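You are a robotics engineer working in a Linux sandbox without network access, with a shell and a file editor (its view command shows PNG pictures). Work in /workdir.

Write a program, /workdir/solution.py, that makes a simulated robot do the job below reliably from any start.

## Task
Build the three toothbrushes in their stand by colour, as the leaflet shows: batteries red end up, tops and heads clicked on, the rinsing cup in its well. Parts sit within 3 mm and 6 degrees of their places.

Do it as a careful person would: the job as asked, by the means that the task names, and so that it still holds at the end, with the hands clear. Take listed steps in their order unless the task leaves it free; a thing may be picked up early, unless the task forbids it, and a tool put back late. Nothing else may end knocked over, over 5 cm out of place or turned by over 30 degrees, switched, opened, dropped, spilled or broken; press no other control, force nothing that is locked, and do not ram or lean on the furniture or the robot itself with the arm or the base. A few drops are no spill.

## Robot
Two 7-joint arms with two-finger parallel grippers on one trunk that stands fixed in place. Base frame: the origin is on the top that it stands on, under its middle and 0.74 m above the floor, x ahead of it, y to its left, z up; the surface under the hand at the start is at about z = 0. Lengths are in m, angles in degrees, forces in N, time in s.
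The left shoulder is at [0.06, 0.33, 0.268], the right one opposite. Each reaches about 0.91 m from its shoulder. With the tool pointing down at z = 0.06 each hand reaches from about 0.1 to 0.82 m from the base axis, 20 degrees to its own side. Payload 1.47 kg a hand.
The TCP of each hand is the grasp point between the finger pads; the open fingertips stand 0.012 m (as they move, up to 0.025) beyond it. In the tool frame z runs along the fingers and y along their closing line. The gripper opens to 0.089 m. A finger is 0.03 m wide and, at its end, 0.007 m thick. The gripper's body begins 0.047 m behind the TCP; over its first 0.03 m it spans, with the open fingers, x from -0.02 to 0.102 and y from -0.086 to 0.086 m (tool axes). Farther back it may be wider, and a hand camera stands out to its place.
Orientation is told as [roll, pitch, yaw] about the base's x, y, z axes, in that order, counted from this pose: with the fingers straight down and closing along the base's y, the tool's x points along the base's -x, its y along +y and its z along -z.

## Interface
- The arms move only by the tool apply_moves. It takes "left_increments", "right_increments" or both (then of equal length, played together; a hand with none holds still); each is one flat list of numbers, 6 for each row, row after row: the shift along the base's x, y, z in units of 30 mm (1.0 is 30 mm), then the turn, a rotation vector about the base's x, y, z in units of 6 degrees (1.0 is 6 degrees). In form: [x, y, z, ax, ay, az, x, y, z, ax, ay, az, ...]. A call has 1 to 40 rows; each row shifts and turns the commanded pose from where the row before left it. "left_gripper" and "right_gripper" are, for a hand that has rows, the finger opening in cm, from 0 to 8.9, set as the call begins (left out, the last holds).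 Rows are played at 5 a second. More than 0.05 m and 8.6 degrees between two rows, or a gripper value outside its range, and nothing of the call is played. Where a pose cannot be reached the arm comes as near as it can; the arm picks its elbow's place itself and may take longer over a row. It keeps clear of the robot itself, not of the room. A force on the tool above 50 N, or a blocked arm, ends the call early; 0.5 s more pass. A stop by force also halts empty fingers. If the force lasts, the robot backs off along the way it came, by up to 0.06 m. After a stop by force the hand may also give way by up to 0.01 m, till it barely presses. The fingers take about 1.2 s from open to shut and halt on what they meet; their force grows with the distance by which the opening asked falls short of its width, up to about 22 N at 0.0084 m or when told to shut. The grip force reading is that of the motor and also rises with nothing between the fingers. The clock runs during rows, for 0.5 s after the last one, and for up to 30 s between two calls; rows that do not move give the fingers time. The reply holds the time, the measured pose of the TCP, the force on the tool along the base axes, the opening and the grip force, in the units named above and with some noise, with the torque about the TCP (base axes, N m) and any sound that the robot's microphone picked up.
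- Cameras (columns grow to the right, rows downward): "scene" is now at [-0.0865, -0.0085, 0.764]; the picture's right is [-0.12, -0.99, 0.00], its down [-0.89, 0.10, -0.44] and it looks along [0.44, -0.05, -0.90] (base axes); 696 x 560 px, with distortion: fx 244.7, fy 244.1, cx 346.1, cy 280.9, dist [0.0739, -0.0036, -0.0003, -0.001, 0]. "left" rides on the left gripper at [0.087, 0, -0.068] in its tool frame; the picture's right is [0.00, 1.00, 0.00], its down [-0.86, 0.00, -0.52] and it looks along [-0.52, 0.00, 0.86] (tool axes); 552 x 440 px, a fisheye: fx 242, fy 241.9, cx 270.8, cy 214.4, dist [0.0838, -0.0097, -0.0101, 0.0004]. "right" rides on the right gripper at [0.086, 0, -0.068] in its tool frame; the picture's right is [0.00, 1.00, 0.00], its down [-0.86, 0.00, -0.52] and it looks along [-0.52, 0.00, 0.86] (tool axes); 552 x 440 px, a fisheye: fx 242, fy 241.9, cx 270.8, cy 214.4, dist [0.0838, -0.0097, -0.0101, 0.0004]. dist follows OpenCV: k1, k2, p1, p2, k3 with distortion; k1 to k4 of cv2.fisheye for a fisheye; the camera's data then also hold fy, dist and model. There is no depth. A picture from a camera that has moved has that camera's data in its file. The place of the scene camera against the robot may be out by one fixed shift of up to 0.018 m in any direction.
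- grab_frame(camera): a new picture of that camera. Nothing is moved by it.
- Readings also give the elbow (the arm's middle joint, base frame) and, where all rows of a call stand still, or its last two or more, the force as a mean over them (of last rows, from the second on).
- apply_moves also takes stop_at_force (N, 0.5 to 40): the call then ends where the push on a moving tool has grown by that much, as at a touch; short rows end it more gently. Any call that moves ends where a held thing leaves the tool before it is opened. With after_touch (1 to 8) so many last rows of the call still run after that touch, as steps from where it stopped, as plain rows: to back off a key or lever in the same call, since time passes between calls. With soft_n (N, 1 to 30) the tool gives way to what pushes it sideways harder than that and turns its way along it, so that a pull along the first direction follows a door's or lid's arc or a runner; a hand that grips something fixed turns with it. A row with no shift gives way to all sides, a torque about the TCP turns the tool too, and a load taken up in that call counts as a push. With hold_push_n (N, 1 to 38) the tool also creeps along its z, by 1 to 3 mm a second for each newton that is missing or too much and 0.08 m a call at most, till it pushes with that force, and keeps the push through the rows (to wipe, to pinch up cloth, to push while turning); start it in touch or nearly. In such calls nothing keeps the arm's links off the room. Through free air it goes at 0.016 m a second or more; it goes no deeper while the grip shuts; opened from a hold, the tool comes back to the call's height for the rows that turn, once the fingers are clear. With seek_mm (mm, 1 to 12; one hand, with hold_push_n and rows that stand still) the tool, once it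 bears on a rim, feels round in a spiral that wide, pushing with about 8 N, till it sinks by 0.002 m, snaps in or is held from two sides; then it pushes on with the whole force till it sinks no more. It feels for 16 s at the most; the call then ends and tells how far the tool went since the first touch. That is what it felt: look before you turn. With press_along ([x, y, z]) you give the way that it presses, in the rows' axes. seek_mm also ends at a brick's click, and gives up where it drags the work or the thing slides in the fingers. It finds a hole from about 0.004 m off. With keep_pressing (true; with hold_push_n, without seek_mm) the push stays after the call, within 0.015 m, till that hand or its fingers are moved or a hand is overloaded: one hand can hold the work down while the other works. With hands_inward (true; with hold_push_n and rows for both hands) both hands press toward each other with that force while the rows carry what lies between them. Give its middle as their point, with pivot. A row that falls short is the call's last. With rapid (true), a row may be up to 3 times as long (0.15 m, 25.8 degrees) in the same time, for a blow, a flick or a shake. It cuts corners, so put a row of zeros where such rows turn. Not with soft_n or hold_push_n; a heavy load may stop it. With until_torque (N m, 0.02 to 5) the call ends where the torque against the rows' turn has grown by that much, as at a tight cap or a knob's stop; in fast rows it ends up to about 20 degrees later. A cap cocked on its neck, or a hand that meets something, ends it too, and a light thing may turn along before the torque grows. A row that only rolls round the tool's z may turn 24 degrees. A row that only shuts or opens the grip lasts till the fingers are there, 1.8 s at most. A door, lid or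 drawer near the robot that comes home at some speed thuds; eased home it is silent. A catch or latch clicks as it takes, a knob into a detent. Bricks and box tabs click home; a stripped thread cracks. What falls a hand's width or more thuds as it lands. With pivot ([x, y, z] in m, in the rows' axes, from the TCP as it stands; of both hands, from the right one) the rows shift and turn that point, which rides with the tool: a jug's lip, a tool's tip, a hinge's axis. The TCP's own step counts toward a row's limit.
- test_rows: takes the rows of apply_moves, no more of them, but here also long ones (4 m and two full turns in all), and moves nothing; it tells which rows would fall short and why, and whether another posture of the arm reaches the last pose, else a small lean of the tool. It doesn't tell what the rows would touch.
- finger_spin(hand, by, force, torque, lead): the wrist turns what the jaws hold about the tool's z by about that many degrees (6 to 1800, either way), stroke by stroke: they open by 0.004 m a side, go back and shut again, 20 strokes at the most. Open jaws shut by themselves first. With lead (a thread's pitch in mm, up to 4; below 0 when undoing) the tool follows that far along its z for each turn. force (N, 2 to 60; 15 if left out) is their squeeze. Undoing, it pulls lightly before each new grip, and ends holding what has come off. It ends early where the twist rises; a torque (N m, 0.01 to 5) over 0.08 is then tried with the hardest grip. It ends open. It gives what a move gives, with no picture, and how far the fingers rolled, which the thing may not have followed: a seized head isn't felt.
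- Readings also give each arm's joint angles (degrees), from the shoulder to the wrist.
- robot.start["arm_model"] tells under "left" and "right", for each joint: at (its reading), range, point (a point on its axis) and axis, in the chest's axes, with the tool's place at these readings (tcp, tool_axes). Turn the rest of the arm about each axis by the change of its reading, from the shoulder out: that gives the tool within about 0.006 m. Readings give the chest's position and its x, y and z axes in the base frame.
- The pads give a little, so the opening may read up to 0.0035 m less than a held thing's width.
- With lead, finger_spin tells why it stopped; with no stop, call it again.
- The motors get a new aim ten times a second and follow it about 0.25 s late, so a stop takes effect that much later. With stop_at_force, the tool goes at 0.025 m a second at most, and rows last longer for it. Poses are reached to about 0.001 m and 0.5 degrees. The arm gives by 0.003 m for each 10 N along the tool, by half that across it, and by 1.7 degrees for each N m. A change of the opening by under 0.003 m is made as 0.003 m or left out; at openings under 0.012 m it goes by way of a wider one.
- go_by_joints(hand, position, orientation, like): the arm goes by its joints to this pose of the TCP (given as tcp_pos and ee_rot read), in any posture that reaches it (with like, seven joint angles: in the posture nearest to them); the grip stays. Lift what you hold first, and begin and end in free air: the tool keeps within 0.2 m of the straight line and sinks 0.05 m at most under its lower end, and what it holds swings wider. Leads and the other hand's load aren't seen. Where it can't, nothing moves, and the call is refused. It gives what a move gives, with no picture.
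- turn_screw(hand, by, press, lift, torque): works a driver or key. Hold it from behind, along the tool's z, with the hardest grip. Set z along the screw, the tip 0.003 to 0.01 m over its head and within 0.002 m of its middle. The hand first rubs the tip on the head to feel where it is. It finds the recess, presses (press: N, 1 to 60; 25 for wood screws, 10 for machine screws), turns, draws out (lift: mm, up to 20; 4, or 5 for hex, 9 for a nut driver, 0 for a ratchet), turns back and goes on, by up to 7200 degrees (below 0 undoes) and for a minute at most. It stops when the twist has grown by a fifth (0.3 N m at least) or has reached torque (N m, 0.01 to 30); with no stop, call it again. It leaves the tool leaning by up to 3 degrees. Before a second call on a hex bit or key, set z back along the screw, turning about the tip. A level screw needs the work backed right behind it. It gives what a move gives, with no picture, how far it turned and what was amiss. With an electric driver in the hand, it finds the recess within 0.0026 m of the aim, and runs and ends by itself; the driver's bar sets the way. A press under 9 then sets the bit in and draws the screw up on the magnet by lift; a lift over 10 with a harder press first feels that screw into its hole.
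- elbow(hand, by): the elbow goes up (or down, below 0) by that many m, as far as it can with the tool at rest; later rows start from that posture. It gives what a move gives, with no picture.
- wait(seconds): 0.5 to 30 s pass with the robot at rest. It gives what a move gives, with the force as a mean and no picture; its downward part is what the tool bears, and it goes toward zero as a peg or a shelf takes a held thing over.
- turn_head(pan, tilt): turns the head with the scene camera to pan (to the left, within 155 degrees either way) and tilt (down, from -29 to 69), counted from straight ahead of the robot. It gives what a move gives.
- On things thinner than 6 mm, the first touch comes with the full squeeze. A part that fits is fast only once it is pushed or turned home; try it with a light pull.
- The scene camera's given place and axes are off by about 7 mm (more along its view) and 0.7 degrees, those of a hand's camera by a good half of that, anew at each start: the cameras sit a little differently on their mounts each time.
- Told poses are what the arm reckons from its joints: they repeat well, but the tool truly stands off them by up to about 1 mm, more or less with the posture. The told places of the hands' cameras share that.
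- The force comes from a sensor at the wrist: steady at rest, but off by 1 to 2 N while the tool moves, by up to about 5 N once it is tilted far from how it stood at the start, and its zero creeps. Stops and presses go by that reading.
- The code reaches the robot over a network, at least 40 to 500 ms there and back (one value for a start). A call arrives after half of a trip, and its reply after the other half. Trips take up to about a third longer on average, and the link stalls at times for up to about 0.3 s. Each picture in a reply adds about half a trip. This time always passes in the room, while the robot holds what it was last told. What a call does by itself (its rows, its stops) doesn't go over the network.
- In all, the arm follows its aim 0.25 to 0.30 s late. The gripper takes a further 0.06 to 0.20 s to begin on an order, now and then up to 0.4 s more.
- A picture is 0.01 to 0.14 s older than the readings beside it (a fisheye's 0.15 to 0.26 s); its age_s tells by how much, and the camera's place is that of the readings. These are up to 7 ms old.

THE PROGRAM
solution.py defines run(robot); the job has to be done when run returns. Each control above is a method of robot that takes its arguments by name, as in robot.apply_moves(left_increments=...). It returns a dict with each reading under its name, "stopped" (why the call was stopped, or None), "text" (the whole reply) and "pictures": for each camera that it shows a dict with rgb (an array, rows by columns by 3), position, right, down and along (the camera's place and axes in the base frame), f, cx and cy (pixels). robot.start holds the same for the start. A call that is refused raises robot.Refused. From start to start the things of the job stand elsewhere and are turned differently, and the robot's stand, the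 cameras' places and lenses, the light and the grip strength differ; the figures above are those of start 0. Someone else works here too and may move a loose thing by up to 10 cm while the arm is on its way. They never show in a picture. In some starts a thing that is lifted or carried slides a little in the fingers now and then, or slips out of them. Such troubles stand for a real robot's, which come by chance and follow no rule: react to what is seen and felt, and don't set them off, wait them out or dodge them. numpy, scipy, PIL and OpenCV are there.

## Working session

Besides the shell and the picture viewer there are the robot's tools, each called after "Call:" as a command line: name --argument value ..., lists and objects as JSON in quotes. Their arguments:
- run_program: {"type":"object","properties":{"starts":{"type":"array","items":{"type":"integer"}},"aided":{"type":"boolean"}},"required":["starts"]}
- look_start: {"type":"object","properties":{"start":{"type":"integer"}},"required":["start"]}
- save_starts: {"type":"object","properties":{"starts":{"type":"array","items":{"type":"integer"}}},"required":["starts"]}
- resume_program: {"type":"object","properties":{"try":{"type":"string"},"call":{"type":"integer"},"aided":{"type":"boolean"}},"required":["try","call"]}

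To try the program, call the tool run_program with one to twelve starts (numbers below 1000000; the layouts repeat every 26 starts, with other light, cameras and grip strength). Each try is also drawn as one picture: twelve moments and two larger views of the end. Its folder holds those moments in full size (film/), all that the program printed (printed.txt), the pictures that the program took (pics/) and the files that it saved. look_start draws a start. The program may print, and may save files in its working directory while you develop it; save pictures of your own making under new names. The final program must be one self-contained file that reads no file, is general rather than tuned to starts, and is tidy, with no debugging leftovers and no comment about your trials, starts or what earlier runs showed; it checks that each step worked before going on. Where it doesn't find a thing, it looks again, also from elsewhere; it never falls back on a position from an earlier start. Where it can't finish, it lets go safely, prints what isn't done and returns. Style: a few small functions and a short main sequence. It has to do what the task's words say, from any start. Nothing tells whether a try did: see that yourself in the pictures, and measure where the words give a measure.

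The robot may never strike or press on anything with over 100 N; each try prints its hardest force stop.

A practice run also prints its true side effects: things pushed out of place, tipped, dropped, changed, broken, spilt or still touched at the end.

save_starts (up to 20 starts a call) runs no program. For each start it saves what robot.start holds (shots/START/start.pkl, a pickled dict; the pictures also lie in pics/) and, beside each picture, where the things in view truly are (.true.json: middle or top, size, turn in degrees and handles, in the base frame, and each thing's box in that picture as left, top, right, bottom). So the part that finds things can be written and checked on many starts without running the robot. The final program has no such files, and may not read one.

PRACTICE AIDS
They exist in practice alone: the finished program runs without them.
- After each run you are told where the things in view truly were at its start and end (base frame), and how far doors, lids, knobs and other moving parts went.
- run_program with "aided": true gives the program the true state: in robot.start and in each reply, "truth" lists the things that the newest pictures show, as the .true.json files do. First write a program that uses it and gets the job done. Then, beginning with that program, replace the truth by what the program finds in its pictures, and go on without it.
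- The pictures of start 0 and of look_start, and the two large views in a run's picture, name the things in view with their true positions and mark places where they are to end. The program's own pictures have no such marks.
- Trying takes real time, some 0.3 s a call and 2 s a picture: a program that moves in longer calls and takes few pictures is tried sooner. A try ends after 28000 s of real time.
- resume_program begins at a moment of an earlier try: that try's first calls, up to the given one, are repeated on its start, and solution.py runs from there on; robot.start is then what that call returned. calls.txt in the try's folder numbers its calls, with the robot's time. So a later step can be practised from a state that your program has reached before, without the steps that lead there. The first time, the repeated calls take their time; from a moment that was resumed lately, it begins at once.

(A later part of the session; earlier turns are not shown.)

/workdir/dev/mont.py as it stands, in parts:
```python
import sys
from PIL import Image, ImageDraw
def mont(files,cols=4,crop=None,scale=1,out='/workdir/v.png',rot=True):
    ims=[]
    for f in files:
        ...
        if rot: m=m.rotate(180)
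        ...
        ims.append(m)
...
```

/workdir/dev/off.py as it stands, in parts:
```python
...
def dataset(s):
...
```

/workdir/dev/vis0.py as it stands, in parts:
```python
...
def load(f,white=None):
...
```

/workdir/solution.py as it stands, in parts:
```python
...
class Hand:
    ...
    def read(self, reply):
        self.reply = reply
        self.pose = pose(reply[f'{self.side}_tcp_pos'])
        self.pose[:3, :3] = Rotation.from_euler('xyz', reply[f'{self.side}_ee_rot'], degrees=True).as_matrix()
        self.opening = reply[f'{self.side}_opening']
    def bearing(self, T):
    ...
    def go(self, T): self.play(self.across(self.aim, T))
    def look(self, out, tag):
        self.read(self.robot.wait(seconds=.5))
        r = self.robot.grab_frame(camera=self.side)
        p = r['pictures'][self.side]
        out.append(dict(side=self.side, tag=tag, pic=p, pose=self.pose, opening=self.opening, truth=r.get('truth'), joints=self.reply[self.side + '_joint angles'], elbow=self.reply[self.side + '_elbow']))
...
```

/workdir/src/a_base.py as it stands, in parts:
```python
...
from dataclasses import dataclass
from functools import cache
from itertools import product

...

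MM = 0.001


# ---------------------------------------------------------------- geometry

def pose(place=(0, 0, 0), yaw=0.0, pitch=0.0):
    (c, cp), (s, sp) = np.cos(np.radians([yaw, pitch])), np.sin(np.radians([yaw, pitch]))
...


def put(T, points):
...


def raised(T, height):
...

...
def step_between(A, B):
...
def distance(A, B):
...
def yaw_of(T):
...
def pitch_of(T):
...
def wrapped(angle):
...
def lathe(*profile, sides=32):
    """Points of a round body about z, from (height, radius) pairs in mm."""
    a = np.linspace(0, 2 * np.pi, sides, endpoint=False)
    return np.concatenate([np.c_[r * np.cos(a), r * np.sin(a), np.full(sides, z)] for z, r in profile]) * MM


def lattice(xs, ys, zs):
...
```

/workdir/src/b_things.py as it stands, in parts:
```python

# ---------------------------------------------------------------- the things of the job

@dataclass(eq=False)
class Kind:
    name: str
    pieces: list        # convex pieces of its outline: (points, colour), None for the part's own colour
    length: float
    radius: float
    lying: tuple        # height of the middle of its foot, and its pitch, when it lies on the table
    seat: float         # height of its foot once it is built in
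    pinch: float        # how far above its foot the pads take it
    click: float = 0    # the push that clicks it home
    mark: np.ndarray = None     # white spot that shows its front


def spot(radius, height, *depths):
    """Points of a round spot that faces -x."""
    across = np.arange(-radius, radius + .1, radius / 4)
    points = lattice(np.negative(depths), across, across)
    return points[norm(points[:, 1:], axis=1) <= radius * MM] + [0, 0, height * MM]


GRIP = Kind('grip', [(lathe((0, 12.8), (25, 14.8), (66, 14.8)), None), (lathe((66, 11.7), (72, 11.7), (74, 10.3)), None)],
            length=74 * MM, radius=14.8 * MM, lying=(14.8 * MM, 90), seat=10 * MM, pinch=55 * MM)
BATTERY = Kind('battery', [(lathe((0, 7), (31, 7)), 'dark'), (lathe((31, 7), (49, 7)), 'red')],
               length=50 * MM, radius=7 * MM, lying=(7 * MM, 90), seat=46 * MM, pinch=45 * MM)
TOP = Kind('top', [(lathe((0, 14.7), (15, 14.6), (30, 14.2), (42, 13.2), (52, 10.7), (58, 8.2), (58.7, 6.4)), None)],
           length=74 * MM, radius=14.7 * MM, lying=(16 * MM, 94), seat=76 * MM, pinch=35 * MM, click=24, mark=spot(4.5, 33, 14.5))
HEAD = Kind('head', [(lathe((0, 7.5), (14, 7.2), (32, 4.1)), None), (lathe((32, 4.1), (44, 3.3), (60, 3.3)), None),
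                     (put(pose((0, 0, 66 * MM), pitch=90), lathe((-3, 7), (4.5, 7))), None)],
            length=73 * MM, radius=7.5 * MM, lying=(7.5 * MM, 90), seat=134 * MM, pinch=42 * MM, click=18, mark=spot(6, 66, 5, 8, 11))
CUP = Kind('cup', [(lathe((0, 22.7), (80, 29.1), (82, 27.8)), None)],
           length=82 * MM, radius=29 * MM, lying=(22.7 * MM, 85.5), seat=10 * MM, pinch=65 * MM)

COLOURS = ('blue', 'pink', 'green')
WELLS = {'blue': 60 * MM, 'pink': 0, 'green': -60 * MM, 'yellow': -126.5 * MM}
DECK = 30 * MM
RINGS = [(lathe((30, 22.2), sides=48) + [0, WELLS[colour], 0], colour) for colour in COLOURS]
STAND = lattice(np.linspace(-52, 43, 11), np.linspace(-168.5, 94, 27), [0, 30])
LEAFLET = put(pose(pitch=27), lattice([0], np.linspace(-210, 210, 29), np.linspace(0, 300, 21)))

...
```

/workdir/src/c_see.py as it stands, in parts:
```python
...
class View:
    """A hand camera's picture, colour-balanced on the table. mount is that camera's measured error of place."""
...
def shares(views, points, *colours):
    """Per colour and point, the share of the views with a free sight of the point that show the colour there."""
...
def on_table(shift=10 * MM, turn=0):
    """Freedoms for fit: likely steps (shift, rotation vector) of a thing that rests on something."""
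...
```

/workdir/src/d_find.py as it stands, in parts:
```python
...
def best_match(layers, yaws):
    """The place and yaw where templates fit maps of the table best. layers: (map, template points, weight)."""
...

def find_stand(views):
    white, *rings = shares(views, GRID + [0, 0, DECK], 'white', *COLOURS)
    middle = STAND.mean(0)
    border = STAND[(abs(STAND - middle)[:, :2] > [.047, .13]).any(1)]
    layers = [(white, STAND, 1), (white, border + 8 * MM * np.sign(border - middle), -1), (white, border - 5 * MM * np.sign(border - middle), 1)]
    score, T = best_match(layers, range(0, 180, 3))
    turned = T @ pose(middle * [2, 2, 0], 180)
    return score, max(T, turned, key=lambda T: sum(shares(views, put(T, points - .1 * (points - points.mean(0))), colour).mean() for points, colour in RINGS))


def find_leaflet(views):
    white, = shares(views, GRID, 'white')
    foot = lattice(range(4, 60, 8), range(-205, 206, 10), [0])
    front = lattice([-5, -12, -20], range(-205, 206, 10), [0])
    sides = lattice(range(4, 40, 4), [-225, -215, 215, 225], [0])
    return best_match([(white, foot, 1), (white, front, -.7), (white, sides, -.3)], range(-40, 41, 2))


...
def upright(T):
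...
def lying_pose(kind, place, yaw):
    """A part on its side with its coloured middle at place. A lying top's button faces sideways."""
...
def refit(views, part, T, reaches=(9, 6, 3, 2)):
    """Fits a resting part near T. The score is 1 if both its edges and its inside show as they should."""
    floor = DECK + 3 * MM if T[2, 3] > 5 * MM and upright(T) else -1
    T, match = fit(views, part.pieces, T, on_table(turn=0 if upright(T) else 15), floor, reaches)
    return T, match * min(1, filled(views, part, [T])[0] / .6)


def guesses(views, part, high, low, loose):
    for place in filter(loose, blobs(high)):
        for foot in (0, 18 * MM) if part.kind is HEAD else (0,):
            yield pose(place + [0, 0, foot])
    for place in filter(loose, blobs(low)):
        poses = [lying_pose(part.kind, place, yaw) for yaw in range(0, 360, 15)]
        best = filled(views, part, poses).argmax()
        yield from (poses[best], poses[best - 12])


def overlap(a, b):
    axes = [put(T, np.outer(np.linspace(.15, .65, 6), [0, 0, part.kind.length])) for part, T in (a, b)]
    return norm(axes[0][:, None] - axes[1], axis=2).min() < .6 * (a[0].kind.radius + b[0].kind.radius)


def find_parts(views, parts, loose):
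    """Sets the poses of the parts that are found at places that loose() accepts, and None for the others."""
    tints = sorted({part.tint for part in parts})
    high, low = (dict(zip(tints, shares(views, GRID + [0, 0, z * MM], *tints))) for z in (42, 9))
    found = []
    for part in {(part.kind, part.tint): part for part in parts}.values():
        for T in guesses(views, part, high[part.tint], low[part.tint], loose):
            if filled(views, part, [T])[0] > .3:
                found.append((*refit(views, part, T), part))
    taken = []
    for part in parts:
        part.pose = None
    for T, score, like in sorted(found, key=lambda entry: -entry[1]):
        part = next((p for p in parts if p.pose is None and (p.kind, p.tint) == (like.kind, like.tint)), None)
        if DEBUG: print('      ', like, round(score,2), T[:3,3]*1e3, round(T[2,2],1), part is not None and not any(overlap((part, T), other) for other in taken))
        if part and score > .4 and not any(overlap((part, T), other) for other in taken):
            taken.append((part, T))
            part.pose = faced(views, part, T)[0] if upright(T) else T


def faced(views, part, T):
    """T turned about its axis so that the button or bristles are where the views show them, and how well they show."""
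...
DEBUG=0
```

View /workdir/v.png

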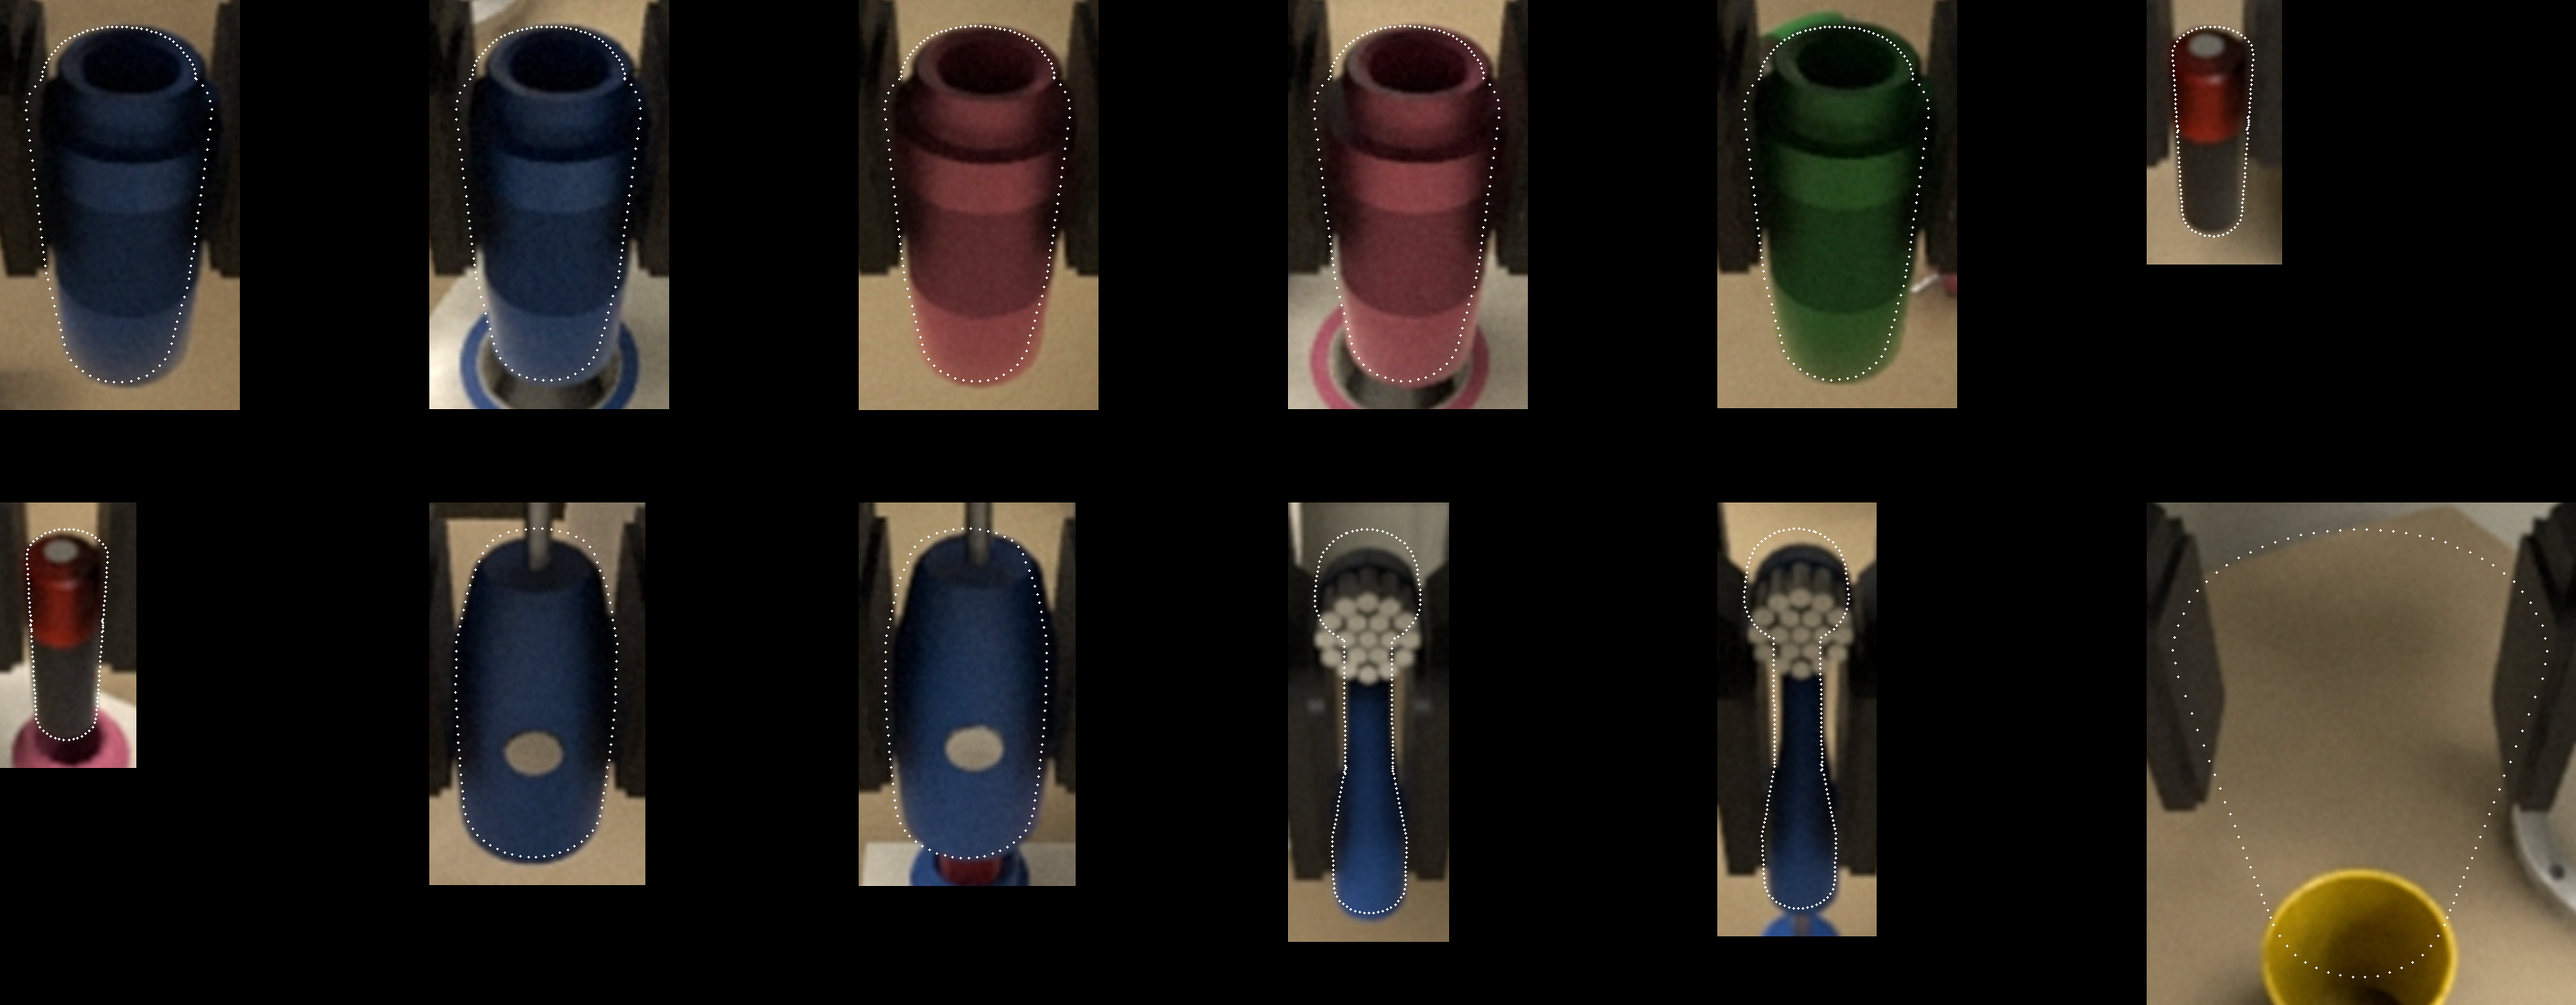

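```bash
cd /workdir && df -h . | tail -1 && python3 - <<'E'
s=open('src/a_base.py').read()
s=s.replace('''    a = np.linspace(0, 2 * np.pi, sides, endpoint=False)
    return np.concatenate([np.c_[r * np.cos(a), r * np.sin(a), np.full(sides, z)] for z, r in profile]) * MM
''','''    heights, radii = np.transpose(profile)
    levels = np.union1d(heights, np.arange(heights[0], heights[-1], 10))
    a = np.linspace(0, 2 * np.pi, sides, endpoint=False)
    return np.array([(r * c, r * s, z) for z, r in zip(levels, np.interp(levels, heights, radii))
                     for c, s in zip(np.cos(a), np.sin(a))]) * MM
''')
s=s.replace("from functools import cache\n","")
s=s.replace('''MM = 0.001
''','''MM = 0.001


class Setback(Exception):
    """A step did not work, so the robot has to look again."""
''')
s+='''

def slab(xs, ys, top):
    """Points on the top and the bottom of a box, from its limits in mm."""
    return lattice(*(np.linspace(a, b, int((b - a) / 10) + 1) for a, b in (xs, ys)), [0, top])
'''
open('src/a_base.py','w').write(s)

open('src/b_things.py','w').write('''

# ---------------------------------------------------------------- the things of the job

@dataclass(eq=False)
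class Kind:
    name: str
    pieces: list                # convex pieces of its outline: (points, colour), None for the part's own colour
    length: float
    width: float
    pinch: float                # how far above its foot the pads take it
    lying: tuple                # height of the middle of its foot, and its pitch, when it lies on the table
    seat: float                 # height of its foot once it is built in
    rim: float                  # height of what it has to pass to get there
    entered: float              # with its foot below this height it is past that rim
    click: float = 0            # the push that clicks it home
    squeeze: float = 0          # the opening asked for to hold it
    mark: np.ndarray = None     # white spot that shows its front


def spot(radius, height, *depths):
    """Points of a round spot that faces -x."""
    across = np.linspace(-radius, radius, 9)
    points = lattice(np.negative(depths), across, across)
    return points[norm(points[:, 1:], axis=1) <= radius * MM] + [0, 0, height * MM]


GRIP = Kind('grip', [(lathe((0, 12.8), (25, 14.8), (66, 14.8)), None),
                     (lathe((66, 11.7), (72, 11.7), (74, 10.3)), None)],
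            length=.074, width=.0296, pinch=.055, lying=(.0148, 90), seat=.010, rim=.030, entered=.017)
BATTERY = Kind('battery', [(lathe((0, 7), (31, 7)), 'dark'), (lathe((31, 7), (49, 7)), 'red')],
               length=.050, width=.014, pinch=.050, lying=(.007, 90), seat=.046, rim=.084, entered=.065)
TOP = Kind('top', [(lathe((0, 14.7), (15, 14.6), (30, 14.2), (42, 13.2), (52, 10.7), (58, 8.2), (58.7, 6.4)), None)],
           length=.074, width=.029, pinch=.035, lying=(.016, 94), seat=.076, rim=.097, entered=.0805,
           click=24, mark=spot(4.5, 33, 14.5))
HEAD = Kind('head', [(lathe((0, 7.5), (14, 7.2), (32, 4.1)), None), (lathe((32, 4.1), (44, 3.3), (60, 3.3)), None),
                     (put(pose((0, 0, .066), pitch=90), lathe((-3, 7), (4.5, 7))), None)],
            length=.073, width=.014, pinch=.034, lying=(.0075, 90), seat=.134, rim=.150, entered=.148,
            click=18, mark=spot(6, 66, 5, 8, 11))
CUP = Kind('cup', [(lathe((0, 22.7), (80, 29.1), (82, 27.8)), None)],
           length=.082, width=.058, pinch=.065, lying=(.0227, 85.5), seat=.010, rim=.030, entered=.016, squeeze=.053)

COLOURS = ('blue', 'pink', 'green')
WELLS = {'blue': .06, 'pink': 0, 'green': -.06, 'yellow': -.1265}      # along the stand's y; its front faces -x
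RINGS = [(lathe((30, 22.2), sides=48) + [0, WELLS[colour], 0], colour) for colour in COLOURS]
STAND = slab((-52, 43), (-168.5, 94), 30)
BLOCK = slab((-50, 50), (-85, 85), 32)
DECK = .032         # no higher than this are the stand and the block
PEG = .018          # height of a head's foot in the block
LEAFLET = np.r_[put(pose(pitch=27), lattice([0], range(-210, 211, 15), range(0, 301, 15))),
                put(pose(pitch=27), lattice(range(15, 70, 15), [-210, 210], range(150, 301, 15))),
                lattice(range(60, 200, 15), [-210, 210], range(0, 100, 15))]


@dataclass(eq=False)
class Part:
    kind: Kind
    colour: str
    pose: np.ndarray = None     # None while it is not known where it is
    built: bool = False

    def __str__(self):
        return f'{self.colour} {self.kind.name}' + ' (red end up)' * (self.kind is BATTERY)

    @property
    def pieces(self):
        return [(points, colour or self.colour) for points, colour in self.kind.pieces]

    @property
    def tint(self):
        return self.pieces[-1][1]

    @property
    def points(self):
        mark = [] if self.kind.mark is None else [self.kind.mark[::7]]
        return np.concatenate([points[::3] for points, _ in self.pieces] + mark + [[[0, 0, self.kind.length]]])
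''')

s=open('src/d_find.py').read()
old=s[s.index('def find_stand'):s.index('def find_leaflet')]
new='''def find_box(views, box, colour):
    """The pose of the stand or the block (but for a half turn), or None."""
    chart, = shares(views, GRID + box.max(0) * [0, 0, 1], colour)
    outward = np.sign(box - box.mean(0))
    border = ((box == box.min(0)) | (box == box.max(0)))[:, :2].any(1)
    layers = [(chart, box, 1), (chart, (box - 5 * MM * outward)[border], 1), (chart, (box + 8 * MM * outward)[border], -1)]
    score, T = best_match(layers, range(0, 180, 3))
    return fit(views, [(box, colour)], T, on_table(turn=3))[0] if score > 1 else None


def find_stand(views):
    def ringed(T):
        return sum(shares(views, put(T, .9 * ring + .1 * ring.mean(0)), colour).mean() for ring, colour in RINGS)

    T = find_box(views, STAND, 'white')
    return None if T is None else max(T, T @ pose(STAND.mean(0) * [2, 2, 0], 180), key=ringed)


'''
s=s.replace(old,new)
s=s.replace("    return best_match([(white, foot, 1), (white, front, -.7), (white, sides, -.3)], range(-40, 41, 2))",
"    score, T = best_match([(white, foot, 1), (white, front, -.7), (white, sides, -.3)], range(-40, 41, 2))\n    return T if score > .45 else None")
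s=s.replace("floor = DECK + 3 * MM if","floor = DECK if").replace("(0, 18 * MM) if","(0, PEG) if")
s=s.replace(".6 * (a[0].kind.radius + b[0].kind.radius)",".3 * (a[0].kind.width + b[0].kind.width)")
s=s.replace("        if DEBUG: print('      ', like, round(score,2), T[:3,3]*1e3, round(T[2,2],1), part is not None and not any(overlap((part, T), other) for other in taken))\n","").replace("DEBUG=0\n","")
s=s.replace("score > .4 and","score > .35 and")
open('src/d_find.py','w').write(s)
E
cat > src/e_hand.py <<'E'


# ---------------------------------------------------------------- the hands

WRIST = np.array([0, 0, .247])
NEUTRAL = [0, -30, 0, 130, 0, 70, 0]        # joint angles with the elbow up and the wrist unwound
ROBOT = np.concatenate([lathe((0, 65), (12, 65), (13, 50), (330, 50), sides=12) + [.06, y, 0] for y in (.33, -.33)]
                       + [lathe((0, 44), (60, 44), sides=12), lattice(range(-40, 66, 15), [-25, 0, 25], [70, 110]),
                          lattice([-20, 10], [-25, 0, 25], range(110, 450, 20))])
ROOM = np.array([.78, -.70])                # the walls ahead and to the right begin no nearer than this


def fingertips(opening):
    return np.interp(opening, [.03, .05, .089], [.025, .0226, .012])


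def hand_boxes(opening):
    """Boxes (lowest corner, highest corner) that hold the half of the hand at y > 0."""
    pad, tip = opening / MM / 2, fingertips(opening) / MM
    out, up = (np.interp(pad, [0, 15, 29, 44.5], knuckle) for knuckle in ([51, 65, 76, 87], [39, 47, 55, 69]))
    return MM * np.array([[(-15, pad, -tip), (15, pad + 9, 45 - tip)],
                          [(-15, pad, 12 - tip), (15, pad + 13, 45 - tip)],
                          [(-9, pad, 38 - tip), (9, pad + 27, up)],
                          [(-9, pad, up - 22), (9, out - 12, up)],
                          [(-9, 0, up - 8), (9, out + 2, up + 20)],
                          [(-33, 0, 47), (22, 53, 80)],
                          [(-37, 0, 70), (37, 53, 150)],
                          [(30, 0, 82), (56, 17, 122)],
                          [(-111, 0, 80), (-76, 14, 100)],
                          [(-100, 0, 67), (-76, 14, 80)],
                          [(-90, 0, 85), (-37, 14, 125)],
                          [(-42, 0, 150), (42, 42, 200)],
                          [(-95, 0, 205), (95, 95, 290)]])


def crowding(T, boxes, obstacles):
    """0 where the boxes at T have plenty of room, more the nearer they come to things, infinite where they touch."""
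    local = put(inv(T), obstacles[norm(obstacles - put(T, WRIST / 2), axis=1) < .24])
    local[:, 1] = abs(local[:, 1])
    beyond = np.maximum(np.maximum(boxes[:, 0] - local[:, None], local[:, None] - boxes[:, 1]), 0)
    corners = put(T, boxes[:, list(product((0, 1), repeat=3)), [0, 1, 2]].reshape(-1, 8, 3))
    room = np.minimum(ROOM[0] - corners[..., 0], corners[..., 1] - ROOM[1]).min(1)
    gaps = np.minimum(np.sqrt((beyond ** 2).sum(2).min(0, initial=1)), room)
    gaps[2:] = np.minimum(gaps[2:], corners[2:, :, 2].min(1))
    return np.inf if gaps.min() < 2 * MM else np.sum(np.maximum(1 - gaps / (25 * MM), 0) ** 3) * 3


def rows_along(start, path, stride=np.inf, turn=np.inf):
    rows = []
    for A, B in zip([start] + path, path):
        step = step_between(A, B)
        count = int(np.ceil(max(norm(step[:3]) / stride, np.degrees(norm(step[3:])) / turn, 1)))
        rows += [np.r_[step[:3] / .03, np.degrees(step[3:]) / 6] / count] * count
    return rows


class Hand:
    def __init__(self, robot, side):
        self.robot, self.side, self.sign = robot, side, 1 if side == 'left' else -1
        self.shoulder = np.array([.06, .33 * self.sign, .268])
        self.rest = pose((.30, .50 * self.sign, .32), 150 * self.sign)
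        self.mount = np.eye(4)
        self.load = self.hold = None    # the part it holds, and that part's pose in the hand
        self.clicked = False
        self.read(robot.start)
        self.aim = self.pose

    def read(self, reply):
        self.pose = pose(reply[f'{self.side}_tcp_pos'])
        self.pose[:3, :3] = Rotation.from_euler('xyz', reply[f'{self.side}_ee_rot'], degrees=True).as_matrix()
        self.opening, self.joints = reply[f'{self.side}_opening'], reply[f'{self.side}_joint angles']
        self.support = reply[f'{self.side}_wrist_force'][2]
        self.clicked |= any(sound in str(reply.get('heard')) for sound in ('snap', 'click'))
        return reply

    def look(self):
        self.read(self.robot.wait(seconds=.5))
        return View(self.robot.grab_frame(camera=self.side)['pictures'][self.side], self.mount)

    def bearing(self, T):
        x, y, _ = put(T, WRIST) - self.shoulder
        return np.degrees(np.arctan2(y, x))

    def twist(self, T, near=160):
        """The hand's yaw against the arm's direction, as the wrist is wound: 180 is the middle of its range."""
        return near + wrapped(self.sign * (yaw_of(T) - self.bearing(T)) - near)

    def effort(self, T):
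        """How awkward a pose is for the arm."""
        arm, twist = put(T, WRIST) - self.shoulder, self.twist(T)
        if not -8 < twist < 328 or norm(arm[:2]) < .17 or norm(arm) > .70:
            return np.inf
        strains = [(45 - twist) / 35, (twist - 290) / 20, (.29 - norm(arm[:2])) / .045, (norm(arm) - .55) / .06]
        return np.sum(np.maximum(strains, 0) ** 2) + (pitch_of(T) / 35) ** 2

    def across(self, A, B, twist=160):
        """Poses from A to B that keep off the arm's own shoulder and turn the wrist the way it can go."""
        yaws = [self.bearing(T) + self.sign * self.twist(T, near) for T, near in ((A, twist), (B, 160))]
        ends = np.array([[*T[:3, 3], yaw, pitch_of(T)] for T, yaw in zip((A, B), yaws)])
        count = int(np.ceil(max(distance(A, B) / .025, abs(ends[1, 3:] - ends[0, 3:]).max() / 7.5, 1)))
        nearest = min(.3, *norm(ends[:, :2] - self.shoulder[:2], axis=1))
        path = []
        for x, y, z, yaw, pitch in np.linspace(*ends, count + 1):
            out = [x, y] - self.shoulder[:2]
            path.append(pose((*(self.shoulder[:2] + out * max(1, nearest / norm(out))), z), yaw, pitch))
        return path

    def can_follow(self, path):
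        rows = rows_along(self.aim, path)
        try:
            return 'every row is in reach' in self.robot.test_rows(**{f'{self.side}_increments': np.ravel(rows).tolist()})['text']
        except self.robot.Refused:
            return False

    def play(self, path, stride=.04, still=0, **options):
        """Moves along a path and tells why it was stopped, if it was."""
        rows = rows_along(self.aim, path, stride, 8) + [np.zeros(6)] * still
        for first in range(0, len(rows), 40):
            increments = {f'{self.side}_increments': np.ravel(rows[first:first + 40]).tolist()}
            stopped = self.read(self.robot.apply_moves(**increments, **options))['stopped']
            if stopped:
                break
        off = step_between(self.pose, path[-1])
        self.aim = self.pose if stopped or norm(off[:3]) > 2.5 * MM or norm(off[3:]) > .03 else path[-1]
        if self.load and self.opening < self.load.kind.width - 6 * MM:
            part, self.load, part.pose = self.load, None, None
            raise Setback(f'the {part} slipped out of the fingers')
        return stopped

    def move(self, path, **options):
        """Moves through free air."""
        stopped = self.play(path, **options)
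        if not stopped and self.aim is not path[-1] and distance(self.pose, path[-1]) < .03:
            stopped = self.play(path[-1:], **options)
        if stopped or distance(self.pose, path[-1]) > 4 * MM:
            raise Setback(f'the {self.side} hand did not get where it was going')

    def line_up(self, T):
        """Brings the foot of the held part as exactly as can be to where it is with the hand at T."""
        self.move([T], still=1)
        for _ in range(4):
            miss = (T @ self.hold - self.pose @ self.hold)[:3, 3] * [1, 1, 0]
            if norm(miss) < .3 * MM:
                break
            self.move([pose(.8 * miss) @ self.aim], still=1)

    def lower(self, depth, force):
        """Goes down by depth or till it meets something, and tells whether it did."""
        return bool(self.play([raised(self.aim, -depth)], stride=4 * MM, stop_at_force=force))

    def press(self, force, **options):
        self.play([self.aim], still=7, hold_push_n=force, press_along=[0, 0, -1], **options)
        self.aim = self.pose

    def ease(self, unloaded):
        """Rises till the hand no longer presses on anything."""
        for _ in range(5):
            if self.support - unloaded < 2:
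                break
            self.play([raised(self.aim, .3 * MM * (self.support - unloaded))], still=2)

    def set_opening(self, opening):
        self.play([self.aim], still=3, **{f'{self.side}_gripper': round(opening * 100, 2)})

    def unwind(self):
        """Takes the arm from any start to its neutral posture, high above the table."""
        self.play([raised(self.aim, max(0, .37 - self.aim[2, 3]))])
        ready = pose((.36, .30 * self.sign, .37), 170 * self.sign)
        self.play(self.across(self.aim, ready, self.joints[6] + 180))
        try:
            self.read(self.robot.go_by_joints(hand=self.side, position=ready[:3, 3].tolist(),
                                              orientation=[0, 0, 170 * self.sign], like=NEUTRAL))
        except self.robot.Refused:
            pass
        self.aim = self.pose
E
cat > src/f_bench.py <<'E'


# ---------------------------------------------------------------- the bench: what is where, and ways across it

HOVER = .07
OUTLOOKS = [(.34, .36, 30), (.36, .06, 0), (.36, .14, 130), (.32, .42, 190)]        # x, y, yaw of the left hand
OTHER_OUTLOOKS = [(.44, .44, 90), (.42, .20, 50), (.26, .10, 70), (.30, .22, 220)]


class Bench:
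    def __init__(self, robot):
        self.hands = [Hand(robot, 'left'), Hand(robot, 'right')]
        self.parts = [Part(kind, colour) for kind in (GRIP, BATTERY, TOP, HEAD) for colour in COLOURS]
        self.parts.append(Part(CUP, 'yellow'))
        self.stand = self.block = self.leaflet = None

    def part(self, kind, colour):
        return next(part for part in self.parts if (part.kind, part.colour) == (kind, colour))

    def seat(self, part):
        return self.stand @ pose((0, WELLS[part.colour], part.kind.seat))

    def obstacles(self, *but):
        things = [(self.stand, STAND), (self.block, BLOCK), (self.leaflet, LEAFLET)]
        things += [(self.seat(part) if part.built else part.pose, part.points) for part in self.parts
                   if part not in but and all(part is not hand.load for hand in self.hands)]
        return np.concatenate([ROBOT] + [put(T, points) for T, points in things if T is not None])

    def way(self, hand, A, B, boxes, twist=160):
        """Up from A, across at the lowest height with room to spare, and down to B."""
        obstacles, best = self.obstacles(), (np.inf, None)
        lowest = max(A[2, 3], B[2, 3])
        for height in np.arange(lowest, max(.40, lowest + .01), .02):
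            level = hand.across(raised(A, height - A[2, 3]), raised(B, height - B[2, 3]), twist)
            worst = max(min(crowding(T, boxes, obstacles), 99) for T in level)
            if worst + 3 * height < best[0]:
                best = worst + 3 * height, [level[:1], level[1:], [B]]
            if worst < .05:
                break
        return best[1]

    def travel(self, hand, T, **options):
        for other in self.hands:
            if other is not hand and distance(other.aim, other.rest) > .02:
                self.fly(other, other.rest)
        self.fly(hand, T, **options)

    def fly(self, hand, T, **options):
        for leg in self.way(hand, hand.aim, T, boxes_of(hand.opening, hand.load, hand.hold), hand.joints[6] + 180):
            if len(leg) > 1 or norm(step_between(hand.aim, leg[0])) > 2 * MM:
                hand.move(leg, **options)

    def look_round(self, outlooks=OUTLOOKS):
        views = []
        for hand in sorted(self.hands, key=lambda hand: -distance(hand.aim, hand.rest)):
            for x, y, yaw in outlooks:
                self.travel(hand, pose((x, y * hand.sign, .30), yaw * hand.sign))
                views.append(hand.look())
        return views

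    def calibrate(self, views):
        """Measures how each hand's camera sits on its mount, from the stand's rings seen from several sides."""
        for hand in reversed(self.hands):
            own = [view for view in views if view.mount is hand.mount]
            for twist, height, ahead in ((230, .2, 0), (140, .14, .03), (50, .14, -.03), (50, .22, .05)):
                T = pose(self.stand[:3, 3], hand.bearing(self.stand) + hand.sign * twist) @ pose((ahead, 0, height))
                while crowding(T, hand_boxes(hand.opening), self.obstacles()) > .1 and T[2, 3] < .3:
                    T = raised(T, .02)
                self.travel(hand, T)
                own.append(hand.look())
            self.stand, _ = fit(own, RINGS, self.stand, on_table(turn=5), reaches=(12, 9, 6, 3, 2, 2), calibrate=True)

    def find_fixtures(self, views):
        found = find_stand(views), find_box(views, BLOCK, 'wood'), find_leaflet(views)
        self.stand, self.block, self.leaflet = (old if new is None else new for new, old
                                                in zip(found, (self.stand, self.block, self.leaflet)))

    def find_loose_parts(self, views):
        def loose(place):
            return not (covers(self.stand, STAND, place) or covers(self.leaflet, LEAFLET, place))

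        parts = [part for part in self.parts if not part.built and all(part is not hand.load for hand in self.hands)]
        find_parts(views, parts, loose)
        for head in parts:
            if head.kind is HEAD and head.pose is not None and head.pose[2, 3] == PEG and self.block is not None:
                head.pose = head.pose @ pose(yaw=(yaw_of(self.block) - yaw_of(head.pose) + 90) % 180 - 90)

    def survey(self, wanted=None):
        """Looks over the whole table; from other places too if the wanted part is not found."""
        views = []
        for outlooks in (OUTLOOKS, OTHER_OUTLOOKS):
            views += self.look_round(outlooks)
            self.find_fixtures(views)
            self.find_loose_parts(views)
            if wanted is None or wanted.pose is not None:
                return
        raise Setback(f'the {wanted} is nowhere to be seen')

    def get_ready(self):
        for hand in self.hands:
            hand.unwind()
        views = []
        for outlooks in (OUTLOOKS, OTHER_OUTLOOKS):
            if self.stand is None:
                views += self.look_round(outlooks)
                self.find_fixtures(views)
        if self.stand is None:
            raise Setback('the stand is nowhere to be seen')
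        self.calibrate(views)
        self.find_fixtures(views)
        self.find_loose_parts(views)


def covers(T, points, place):
    return T is not None and np.all((points.min(0) < put(inv(T), place))[:2] & (put(inv(T), place) < points.max(0))[:2])


def boxes_of(opening, part=None, hold=None):
    if part is None:
        return hand_boxes(opening)
    points = put(hold, part.points)
    return np.r_[hand_boxes(opening), [[points.min(0) * [1, 0, 1], points.max(0)]]]


# ---------------------------------------------------------------- choosing a hand and a grasp

def wide(part):
    return part.kind.width + 15 * MM


def upright_grasps(part):
    """Hand poses on a standing part, each with a cost: a top is best held with its button toward the camera."""
    for yaw, pitch in product(range(-180, 180, 180 if part.kind is HEAD else 15), (0, -20, 20, -35, 35)):
        if part.kind is not HEAD or pitch == 0:
            cost = .5 * (part.kind.mark is not None and abs(yaw) > 30) + .002 * abs(yaw) * (part.kind is TOP)
            yield part.pose @ pose((0, 0, part.kind.pinch), yaw, pitch) @ pose((0, 0, 10 * MM)), cost


def lying_grasps(part, leans):
    """Hand poses on a lying part that lean toward its upper end, with the fingertips just clear of the table."""
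    kind, axis = part.kind, part.pose[:3, 2]
    along = pose(part.pose[:3, 3] * [1, 1, 0], np.degrees(np.arctan2(axis[1], axis[0])))
    for lean, (yaw, sign) in product(leans, ((0, 1), (180, -1))):
        reach = max(18 * MM, .75 * kind.width - 4 * MM) if lean else .35 * kind.length
        height = max(2.5 * MM, kind.width / 2 - 13 * MM) + 15 * MM * np.sin(np.radians(lean))
        yield along @ pose((reach, 0, height), yaw, sign * lean) @ pose((0, 0, fingertips(kind.width))), 0


def free_spots(bench, part):
    """Places on the table with nothing near them, and a cost for how far from the part they are."""
    obstacles = bench.obstacles(part)[::2, :2]
    spots = [place for place in lattice(range(200, 641, 40), range(-560, 561, 40), [0])
             if norm(obstacles - place[:2], axis=1).min() > .075]
    return [(place, 2 * norm(place - part.pose[:3, 3]) + 10 * max(abs(place[1]) - .48, 0)) for place in spots]


def choose(bench, part, grasps, targets, dearest=np.inf):
    """The easiest (hand, part's pose in that hand, target) for taking the part to one of the targets, or None."""
    boxes, obstacles, known = hand_boxes(wide(part)), bench.obstacles(part), {}
    beside = bench.obstacles(*[other for other in bench.parts if other is part or other.built and other.colour == part.colour])

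    def tightness(T, obstacles):
        key = np.round(T + 1e-7, 3).tobytes()
        if key not in known:
            known[key] = max(crowding(raised(T, height), boxes, obstacles) for height in (0, .03, HOVER))
        return known[key]

    options = []
    for hand, (grasp, cost) in product(bench.hands, grasps):
        cost += hand.effort(grasp)
        if cost == np.inf or tightness(grasp, obstacles) == np.inf:
            continue
        hold, best = inv(grasp) @ part.pose, (np.inf, None)
        ends = [(T, T @ inv(hold), extra) for T, extra in targets]
        ends = [(extra + hand.effort(end) + abs(hand.twist(end) - hand.twist(grasp)) / 600, T, end) for T, end, extra in ends]
        for least, T, end in sorted(ends, key=lambda entry: entry[0])[:60]:
            if least < best[0]:
                best = min(best, (least + tightness(end, beside), T), key=lambda entry: entry[0])
        options.append((cost + tightness(grasp, obstacles) + best[0], hand, hold, best[1]))
    for cost, hand, hold, T in sorted(options, key=lambda entry: entry[0])[:25]:
        if cost < dearest and feasible(bench, hand, part.pose @ inv(hold), T @ inv(hold), boxes_of(part.kind.width, part, hold)):
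            DEBUG_plan(part, cost, hand, hold, T)
            return hand, hold, T


def feasible(bench, hand, grasp, end, boxes):
    """Asks the robot whether the arm can go to the grasp and on from there to the end."""
    def sparse(legs):
        return legs[0] + legs[1][:-1][4::5] + legs[1][-1:] + legs[2]

    above, over = raised(grasp, HOVER), raised(end, HOVER)
    there = bench.way(hand, hand.aim, above, hand_boxes(hand.opening), hand.joints[6] + 180)
    return hand.can_follow(sparse(there) + [grasp] + sparse(bench.way(hand, above, over, boxes)) + [end])
E
cat > src/g_work.py <<'E'


# ---------------------------------------------------------------- the work

def take(bench, hand, part, hold):
    """Looks at the part from above its grasp, grips it and lifts it."""
    bench.travel(hand, raised(part.pose @ inv(hold), HOVER), **{f'{hand.side}_gripper': round(wide(part) * 100, 2)})
    T, score = refit([hand.look()], part, part.pose)
    DEBUG_seen(hand, part, T, score)
    if score < .4:
        part.pose = None
        raise Setback(f'the {part} is not where it was')
    part.pose = T
    hand.move([raised(T @ inv(hold), HOVER)], **{f'{hand.side}_gripper': round(wide(part) * 100, 2)})
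    if hand.lower(HOVER, force=4):
        raise Setback(f'the fingers met something on their way down to the {part}')
    hand.set_opening(part.kind.squeeze)
    if abs(hand.opening - part.kind.width) > 5 * MM:
        hand.set_opening(wide(part))
        raise Setback(f'the fingers did not close on the {part}')
    hand.load, hand.hold = part, inv(hand.pose) @ part.pose
    hand.hold[1, 3] = 0
    DEBUG_held(hand, 'grasped', hand.look())
    hand.move([raised(hand.aim, HOVER)], stride=.02)


def let_go(hand):
    part, hand.load = hand.load, None
    part.pose = hand.pose @ hand.hold
    hand.set_opening(wide(part))
    hand.move([raised(hand.aim, HOVER)], stride=.02)


def set_down(bench, hand, target):
    part = hand.load
    bench.travel(hand, raised(target @ inv(hand.hold), .03))
    DEBUG_held(hand, 'set', hand.look())
    hand.lower(.04, force=3)
    let_go(hand)
    part.pose = target


def stand_up(bench, part):
    """Stands a lying part on the table. If the hand cannot lean over it, it is first laid somewhere better."""
    spots = free_spots(bench, part)
    standing = [(pose(place, yaw), cost) for (place, cost), yaw in product(spots, range(0, 360, 30))]
    plan = choose(bench, part, list(lying_grasps(part, (35, 40, 45, 50, 55))), standing, dearest=9)
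    if plan is None:
        lying = []
        for (place, cost), yaw in product(spots, range(0, 360, 30)):
            T = lying_pose(part.kind, place, yaw)
            grasp, _ = list(lying_grasps(Part(part.kind, part.colour, T), [40]))[1]
            cost += min(hand.effort(grasp) for hand in bench.hands)
            lying.append((T, cost, grasp))
        obstacles, boxes = bench.obstacles(part), hand_boxes(wide(part))
        lying = [(T, cost + crowding(grasp, boxes, obstacles)) for T, cost, grasp in sorted(lying, key=lambda entry: entry[1])[:200]]
        plan = choose(bench, part, list(lying_grasps(part, [0])), lying)
    if plan is None:
        raise Setback(f'no hand can get at the {part}')
    hand, hold, target = plan
    take(bench, hand, part, hold)
    set_down(bench, hand, target)


def measure_seat(bench, view, part):
    """Where the part's foot has to go, as this view shows it."""
    if part.kind in (GRIP, CUP):
        T, score = fit([view], [(STAND, 'white')], bench.stand, on_table(turn=3))
        T2, rings = fit([view], RINGS, T, on_table(2 * MM, turn=.5), reaches=(4, 3, 2))
        DEBUG_stand(bench, T, score, T2, rings)
        if score < .3:
            raise Setback('the stand is not where it was')
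        bench.stand = T2
        return bench.seat(part)[:3, 3]
    below = bench.part(TOP if part.kind is HEAD else GRIP, part.colour)
    T, score = refit([view], below, bench.seat(below), reaches=(5, 3, 2, 2))
    DEBUG_seen(None, below, T, score)
    if score < .25:
        raise Setback(f'the {below} is not where it was')
    return np.r_[T[:2, 3], part.kind.seat]


def insert(bench, hand, target):
    """Puts the held part on its seat and clicks it home if it is that kind."""
    part, kind = hand.load, hand.load.kind
    entry = kind.rim - kind.seat
    bench.travel(hand, raised(target @ inv(hand.hold), entry + .04))
    view = hand.look()
    DEBUG_held(hand, 'over', view)
    target = pose(measure_seat(bench, view, part), yaw_of(target))
    hand.move([raised(target @ inv(hand.hold), entry + .04)])
    hand.line_up(raised(target @ inv(hand.hold), entry + 6 * MM))
    unloaded, hand.clicked = hand.support, False
    hand.lower(entry + 9 * MM, force=4)
    DEBUG_foot(hand, 'lowered')
    if (hand.pose @ hand.hold)[2, 3] > kind.entered:
        hand.press(6, seek_mm=5)
        DEBUG_foot(hand, 'sought')
    if (hand.pose @ hand.hold)[2, 3] > kind.entered:
        raise Setback(f'the {part} does not go in')
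    if kind.click and not hand.clicked:
        hand.press(kind.click)
        DEBUG_foot(hand, 'pressed')
    hand.ease(unloaded)
    DEBUG_foot(hand, 'eased')
    let_go(hand)
    view = hand.look()
    T, score = fit([view], part.pieces, bench.seat(part), np.diag([2, 2, 3, 0, 0, 0]) * MM, DECK)
    DEBUG_seen(hand, part, T, score, faced([view], part, T))
    part.built = True


def build_in(bench, part):
    yaws = range(0, 360, 360 if part.kind.mark is not None else 15)
    plan = choose(bench, part, list(upright_grasps(part)), [(bench.seat(part) @ pose(yaw=yaw), 0) for yaw in yaws])
    if plan is None:
        raise Setback(f'no hand can take the {part} to its place')
    hand, hold, target = plan
    take(bench, hand, part, hold)
    insert(bench, hand, target)


def recover(bench):
    for hand in bench.hands:
        hand.play([raised(hand.aim, HOVER)] if hand.aim[2, 3] < .25 else [hand.aim])
        if hand.load:
            part = hand.load
            spots = sorted(free_spots(bench, part), key=lambda s: s[1] + hand.effort(pose(s[0], yaw_of(hand.pose @ hand.hold)) @ inv(hand.hold)))
            set_down(bench, hand, pose(spots[0][0], yaw_of(hand.pose @ hand.hold)))


def finish(bench, part):
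    look_again = False
    for _ in range(7):
        try:
            if look_again:
                recover(bench)
            if look_again or part.pose is None:
                bench.survey(part)
            look_again = False
            (build_in if upright(part.pose) else stand_up)(bench, part)
        except Setback as setback:
            print(f'{setback}; looking again')
            look_again = True
        if part.built:
            return


def run(robot):
    bench = Bench(robot)
    bench.get_ready()
    for part in bench.parts:
        finish(bench, part)
    for hand in bench.hands:
        bench.fly(hand, hand.rest)
    print('not done:', [str(part) for part in bench.parts if not part.built])
E
cat > dev/debug.py <<'E'


# ================= development only
import pickle, time
LOG=open('log.txt','w'); TRUTH={}; NOW={'t':0,'n':0,'pic':0}; RECORD=[]
def log(*a): print(f"{NOW['t']:6.1f} #{NOW['n']}",*a,file=LOG,flush=True)
def f1(v,k=1e3): return '('+' '.join(f'{x*k:.1f}' for x in np.ravel(v))+')'
class Spy:
    def __init__(s,r): s._r=r; s.start=r.start; s.Refused=r.Refused
    def __getattr__(s,name):
        def call(**kw):
            NOW['n']+=1
            try: r=getattr(s._r,name)(**kw)
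            except s.Refused as e: log('REFUSED',name,str(e)[:200]); raise
            NOW['t']=r.get('t',NOW['t'])
            if r.get('truth'): TRUTH['now']=r['truth']
            if name=='grab_frame': NOW['pic']=NOW['n']
            if name=='test_rows':
                if 'every row is in reach' not in r['text']: log('   test:',r['text'][:170].replace('\n',' '))
            elif name!='grab_frame':
                odd=[l for l in r['text'].split('\n') if not l.startswith(('left_','right_','chest','head','t:','left joints','right joints','truth'))]
                if odd and not (kw.get('stop_at_force') and len(odd)==1 and 'grown' in odd[0]): log('   txt:',' | '.join(odd)[:230])
                for h in('left','right'):
                    if r[h+'_elbow'][2]<.36 and (h+'_increments' in kw): log('   elbow',h,r[h+'_elbow'],np.round(r[h+'_joint angles']))
            return r
        return call
NAME={'grip':'brush grip','top':'motor top','head':'brush head','cup':'cup','battery':'battery'}
def true_of(part,T):
    c=put(T,np.array([0,0,part.kind.length/2]))
    L=[t for t in TRUTH.get('now',[]) if NAME[part.kind.name] in t['name'] and (part.kind in(BATTERY,CUP) or part.colour in t['name'])]
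    if not L: return '',None
    t=min(L,key=lambda t:norm(c-t['centre'])); e=np.array(t['centre'])-c
    if part.kind is HEAD: e=e+T[:3,0]*.0025
    y=f" dyaw {wrapped(t['yaw']+90-yaw_of(T)):.0f}" if part.kind.mark is not None and upright(T) else ''
    return f"true-est {f1(e)} tilt {t['tilt']}{y}",e
def DEBUG_plan(part,cost,hand,hold,T):
    a,b=part.pose@inv(hold),T@inv(hold)
    log(f'PLAN {part} {hand.side} cost {cost:.1f} from {f1(a[:3,3],1e2)} tw {hand.twist(a):.0f} p {pitch_of(a):.0f} to {f1(b[:3,3],1e2)} tw {hand.twist(b):.0f} p {pitch_of(b):.0f}')
def DEBUG_seen(hand,part,T,score,face=None):
    log(f'  seen {part} {score:.2f}',f1(T[:3,3]),true_of(part,T)[0],*([f'face {wrapped(yaw_of(face[0])-yaw_of(T)):.1f} {face[1]:.2f}'] if face and part.kind.mark is not None else []))
    RECORD.append(dict(tag='seen',pic=NOW['pic'],kind=part.kind.name,colour=part.colour,T=T,truth=TRUTH.get('now')))
def DEBUG_held(hand,tag,view):
    T=hand.pose@hand.hold; s,e=true_of(hand.load,T)
    log(f'  held {tag} o {hand.opening*1e3:.1f}',s,'in hand',f1(e@hand.pose[:3,:3]) if e is not None else '')
    RECORD.append(dict(tag=tag,pic=NOW['pic'],kind=hand.load.kind.name,colour=hand.load.colour,T=T,hand=hand.pose,hold=hand.hold.copy(),truth=TRUTH.get('now')))
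def DEBUG_stand(bench,T,score,T2,rings):
    log(f'  stand box {score:.2f}',f1((T-bench.stand)[:2,3]),f'{wrapped(yaw_of(T)-yaw_of(bench.stand)):.1f} rings {rings:.2f}',f1((T2-bench.stand)[:2,3]),f'{wrapped(yaw_of(T2)-yaw_of(bench.stand)):.1f}')
    RECORD.append(dict(tag='stand',pic=NOW['pic'],T=T2,truth=TRUTH.get('now')))
def DEBUG_foot(hand,tag):
    log(f'  {tag} foot {f1((hand.pose@hand.hold)[:3,3])} Fz {hand.support} o {hand.opening*1e3:.1f} clicked {hand.clicked}')
_run=run; _Bench=Bench; _print=print; BENCH=[]
def Bench(robot): BENCH.append(_Bench(robot)); return BENCH[-1]
def print(*a,**k):
    _print(*a,**k)
    if 'file' not in k: log('PRINT',*a)
def run(robot):
    t=time.process_time()
    try: _run(Spy(robot))
    finally:
        log('cpu',round(time.process_time()-t)); b=BENCH[-1]
        pickle.dump(dict(record=RECORD,mounts={h.side:h.mount for h in b.hands},stand=b.stand),open('record.pkl','wb'))
E
cat > build.sh <<'E'
#!/bin/bash
cd /workdir; cat src/*.py dev/debug.py > solution.py; python3 -m py_compile solution.py; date
E
chmod +x build.sh; ./build.sh
cat > dev/t6.py <<'E'
from off import *
import off
off.DEBUG_plan=lambda part,cost,hand,hold,T: print(f'   {part} {hand.side} cost {cost:.1f} tw {hand.twist(part.pose@inv(hold)):.0f} p {pitch_of(inv(hold)@np.eye(4)) if 0 else pitch_of(part.pose@inv(hold)):.0f} -> tw {hand.twist(T@inv(hold)):.0f} p {pitch_of(T@inv(hold)):.0f}',T[:2,3])
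class Rb:
    Refused=KeyError
    def __init__(s,n): s.start=pickle.load(open(f'/workdir/shots/{n}/start.pkl','rb'))
    def test_rows(s,**k): return {'text':'every row is in reach'}
for s in (1,9):
    V,T=dataset(s); S=[v for v in V if v.tag=='survey']; b=Bench(Rb(s)); t=time.time()
    b.find_fixtures(S)
    for side in('left','right'): fit([v for v in V if v.side==side],RINGS,b.stand,on_table(turn=5),reaches=(12,9,6,3,2,2),calibrate=True)
    b.find_fixtures(S); b.find_loose_parts(S); print(s,time.time()-t,yaw_of(b.block)-90,[t['yaw'] for t in T if 'block' in t['name']],[yaw_of(p.pose)-90 for p in b.parts[9:12]])
    off.take=lambda *a:None
    def sd(bench,hand,T): cur.pose=T
    off.set_down=sd
    def ins(bench,hand,T): cur.built=True
    off.insert=ins
    for cur in b.parts:
        t=time.time(); finish(b,cur); print('      %.1f s'%(time.time()-t))
E
cd dev; python3 t6.py
```

```text
/dev/vda        252G  1.8G   80G   3% /
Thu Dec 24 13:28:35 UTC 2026Traceback (most recent call last):
  File "/workdir/dev/t6.py", line 10, in <module>
    b.find_fixtures(S)
    ~~~~~~~~~~~~~~~^^^
  File "<string>", line 690, in find_fixtures
  File "<string>", line 346, in find_stand
  File "<string>", line 339, in find_box
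  File "<string>", line 296, in fit
  File "<string>", line 263, in edges
  File "<string>", line 248, in outline
IndexError: index 16 is out of bounds for axis 0 with size 16
```

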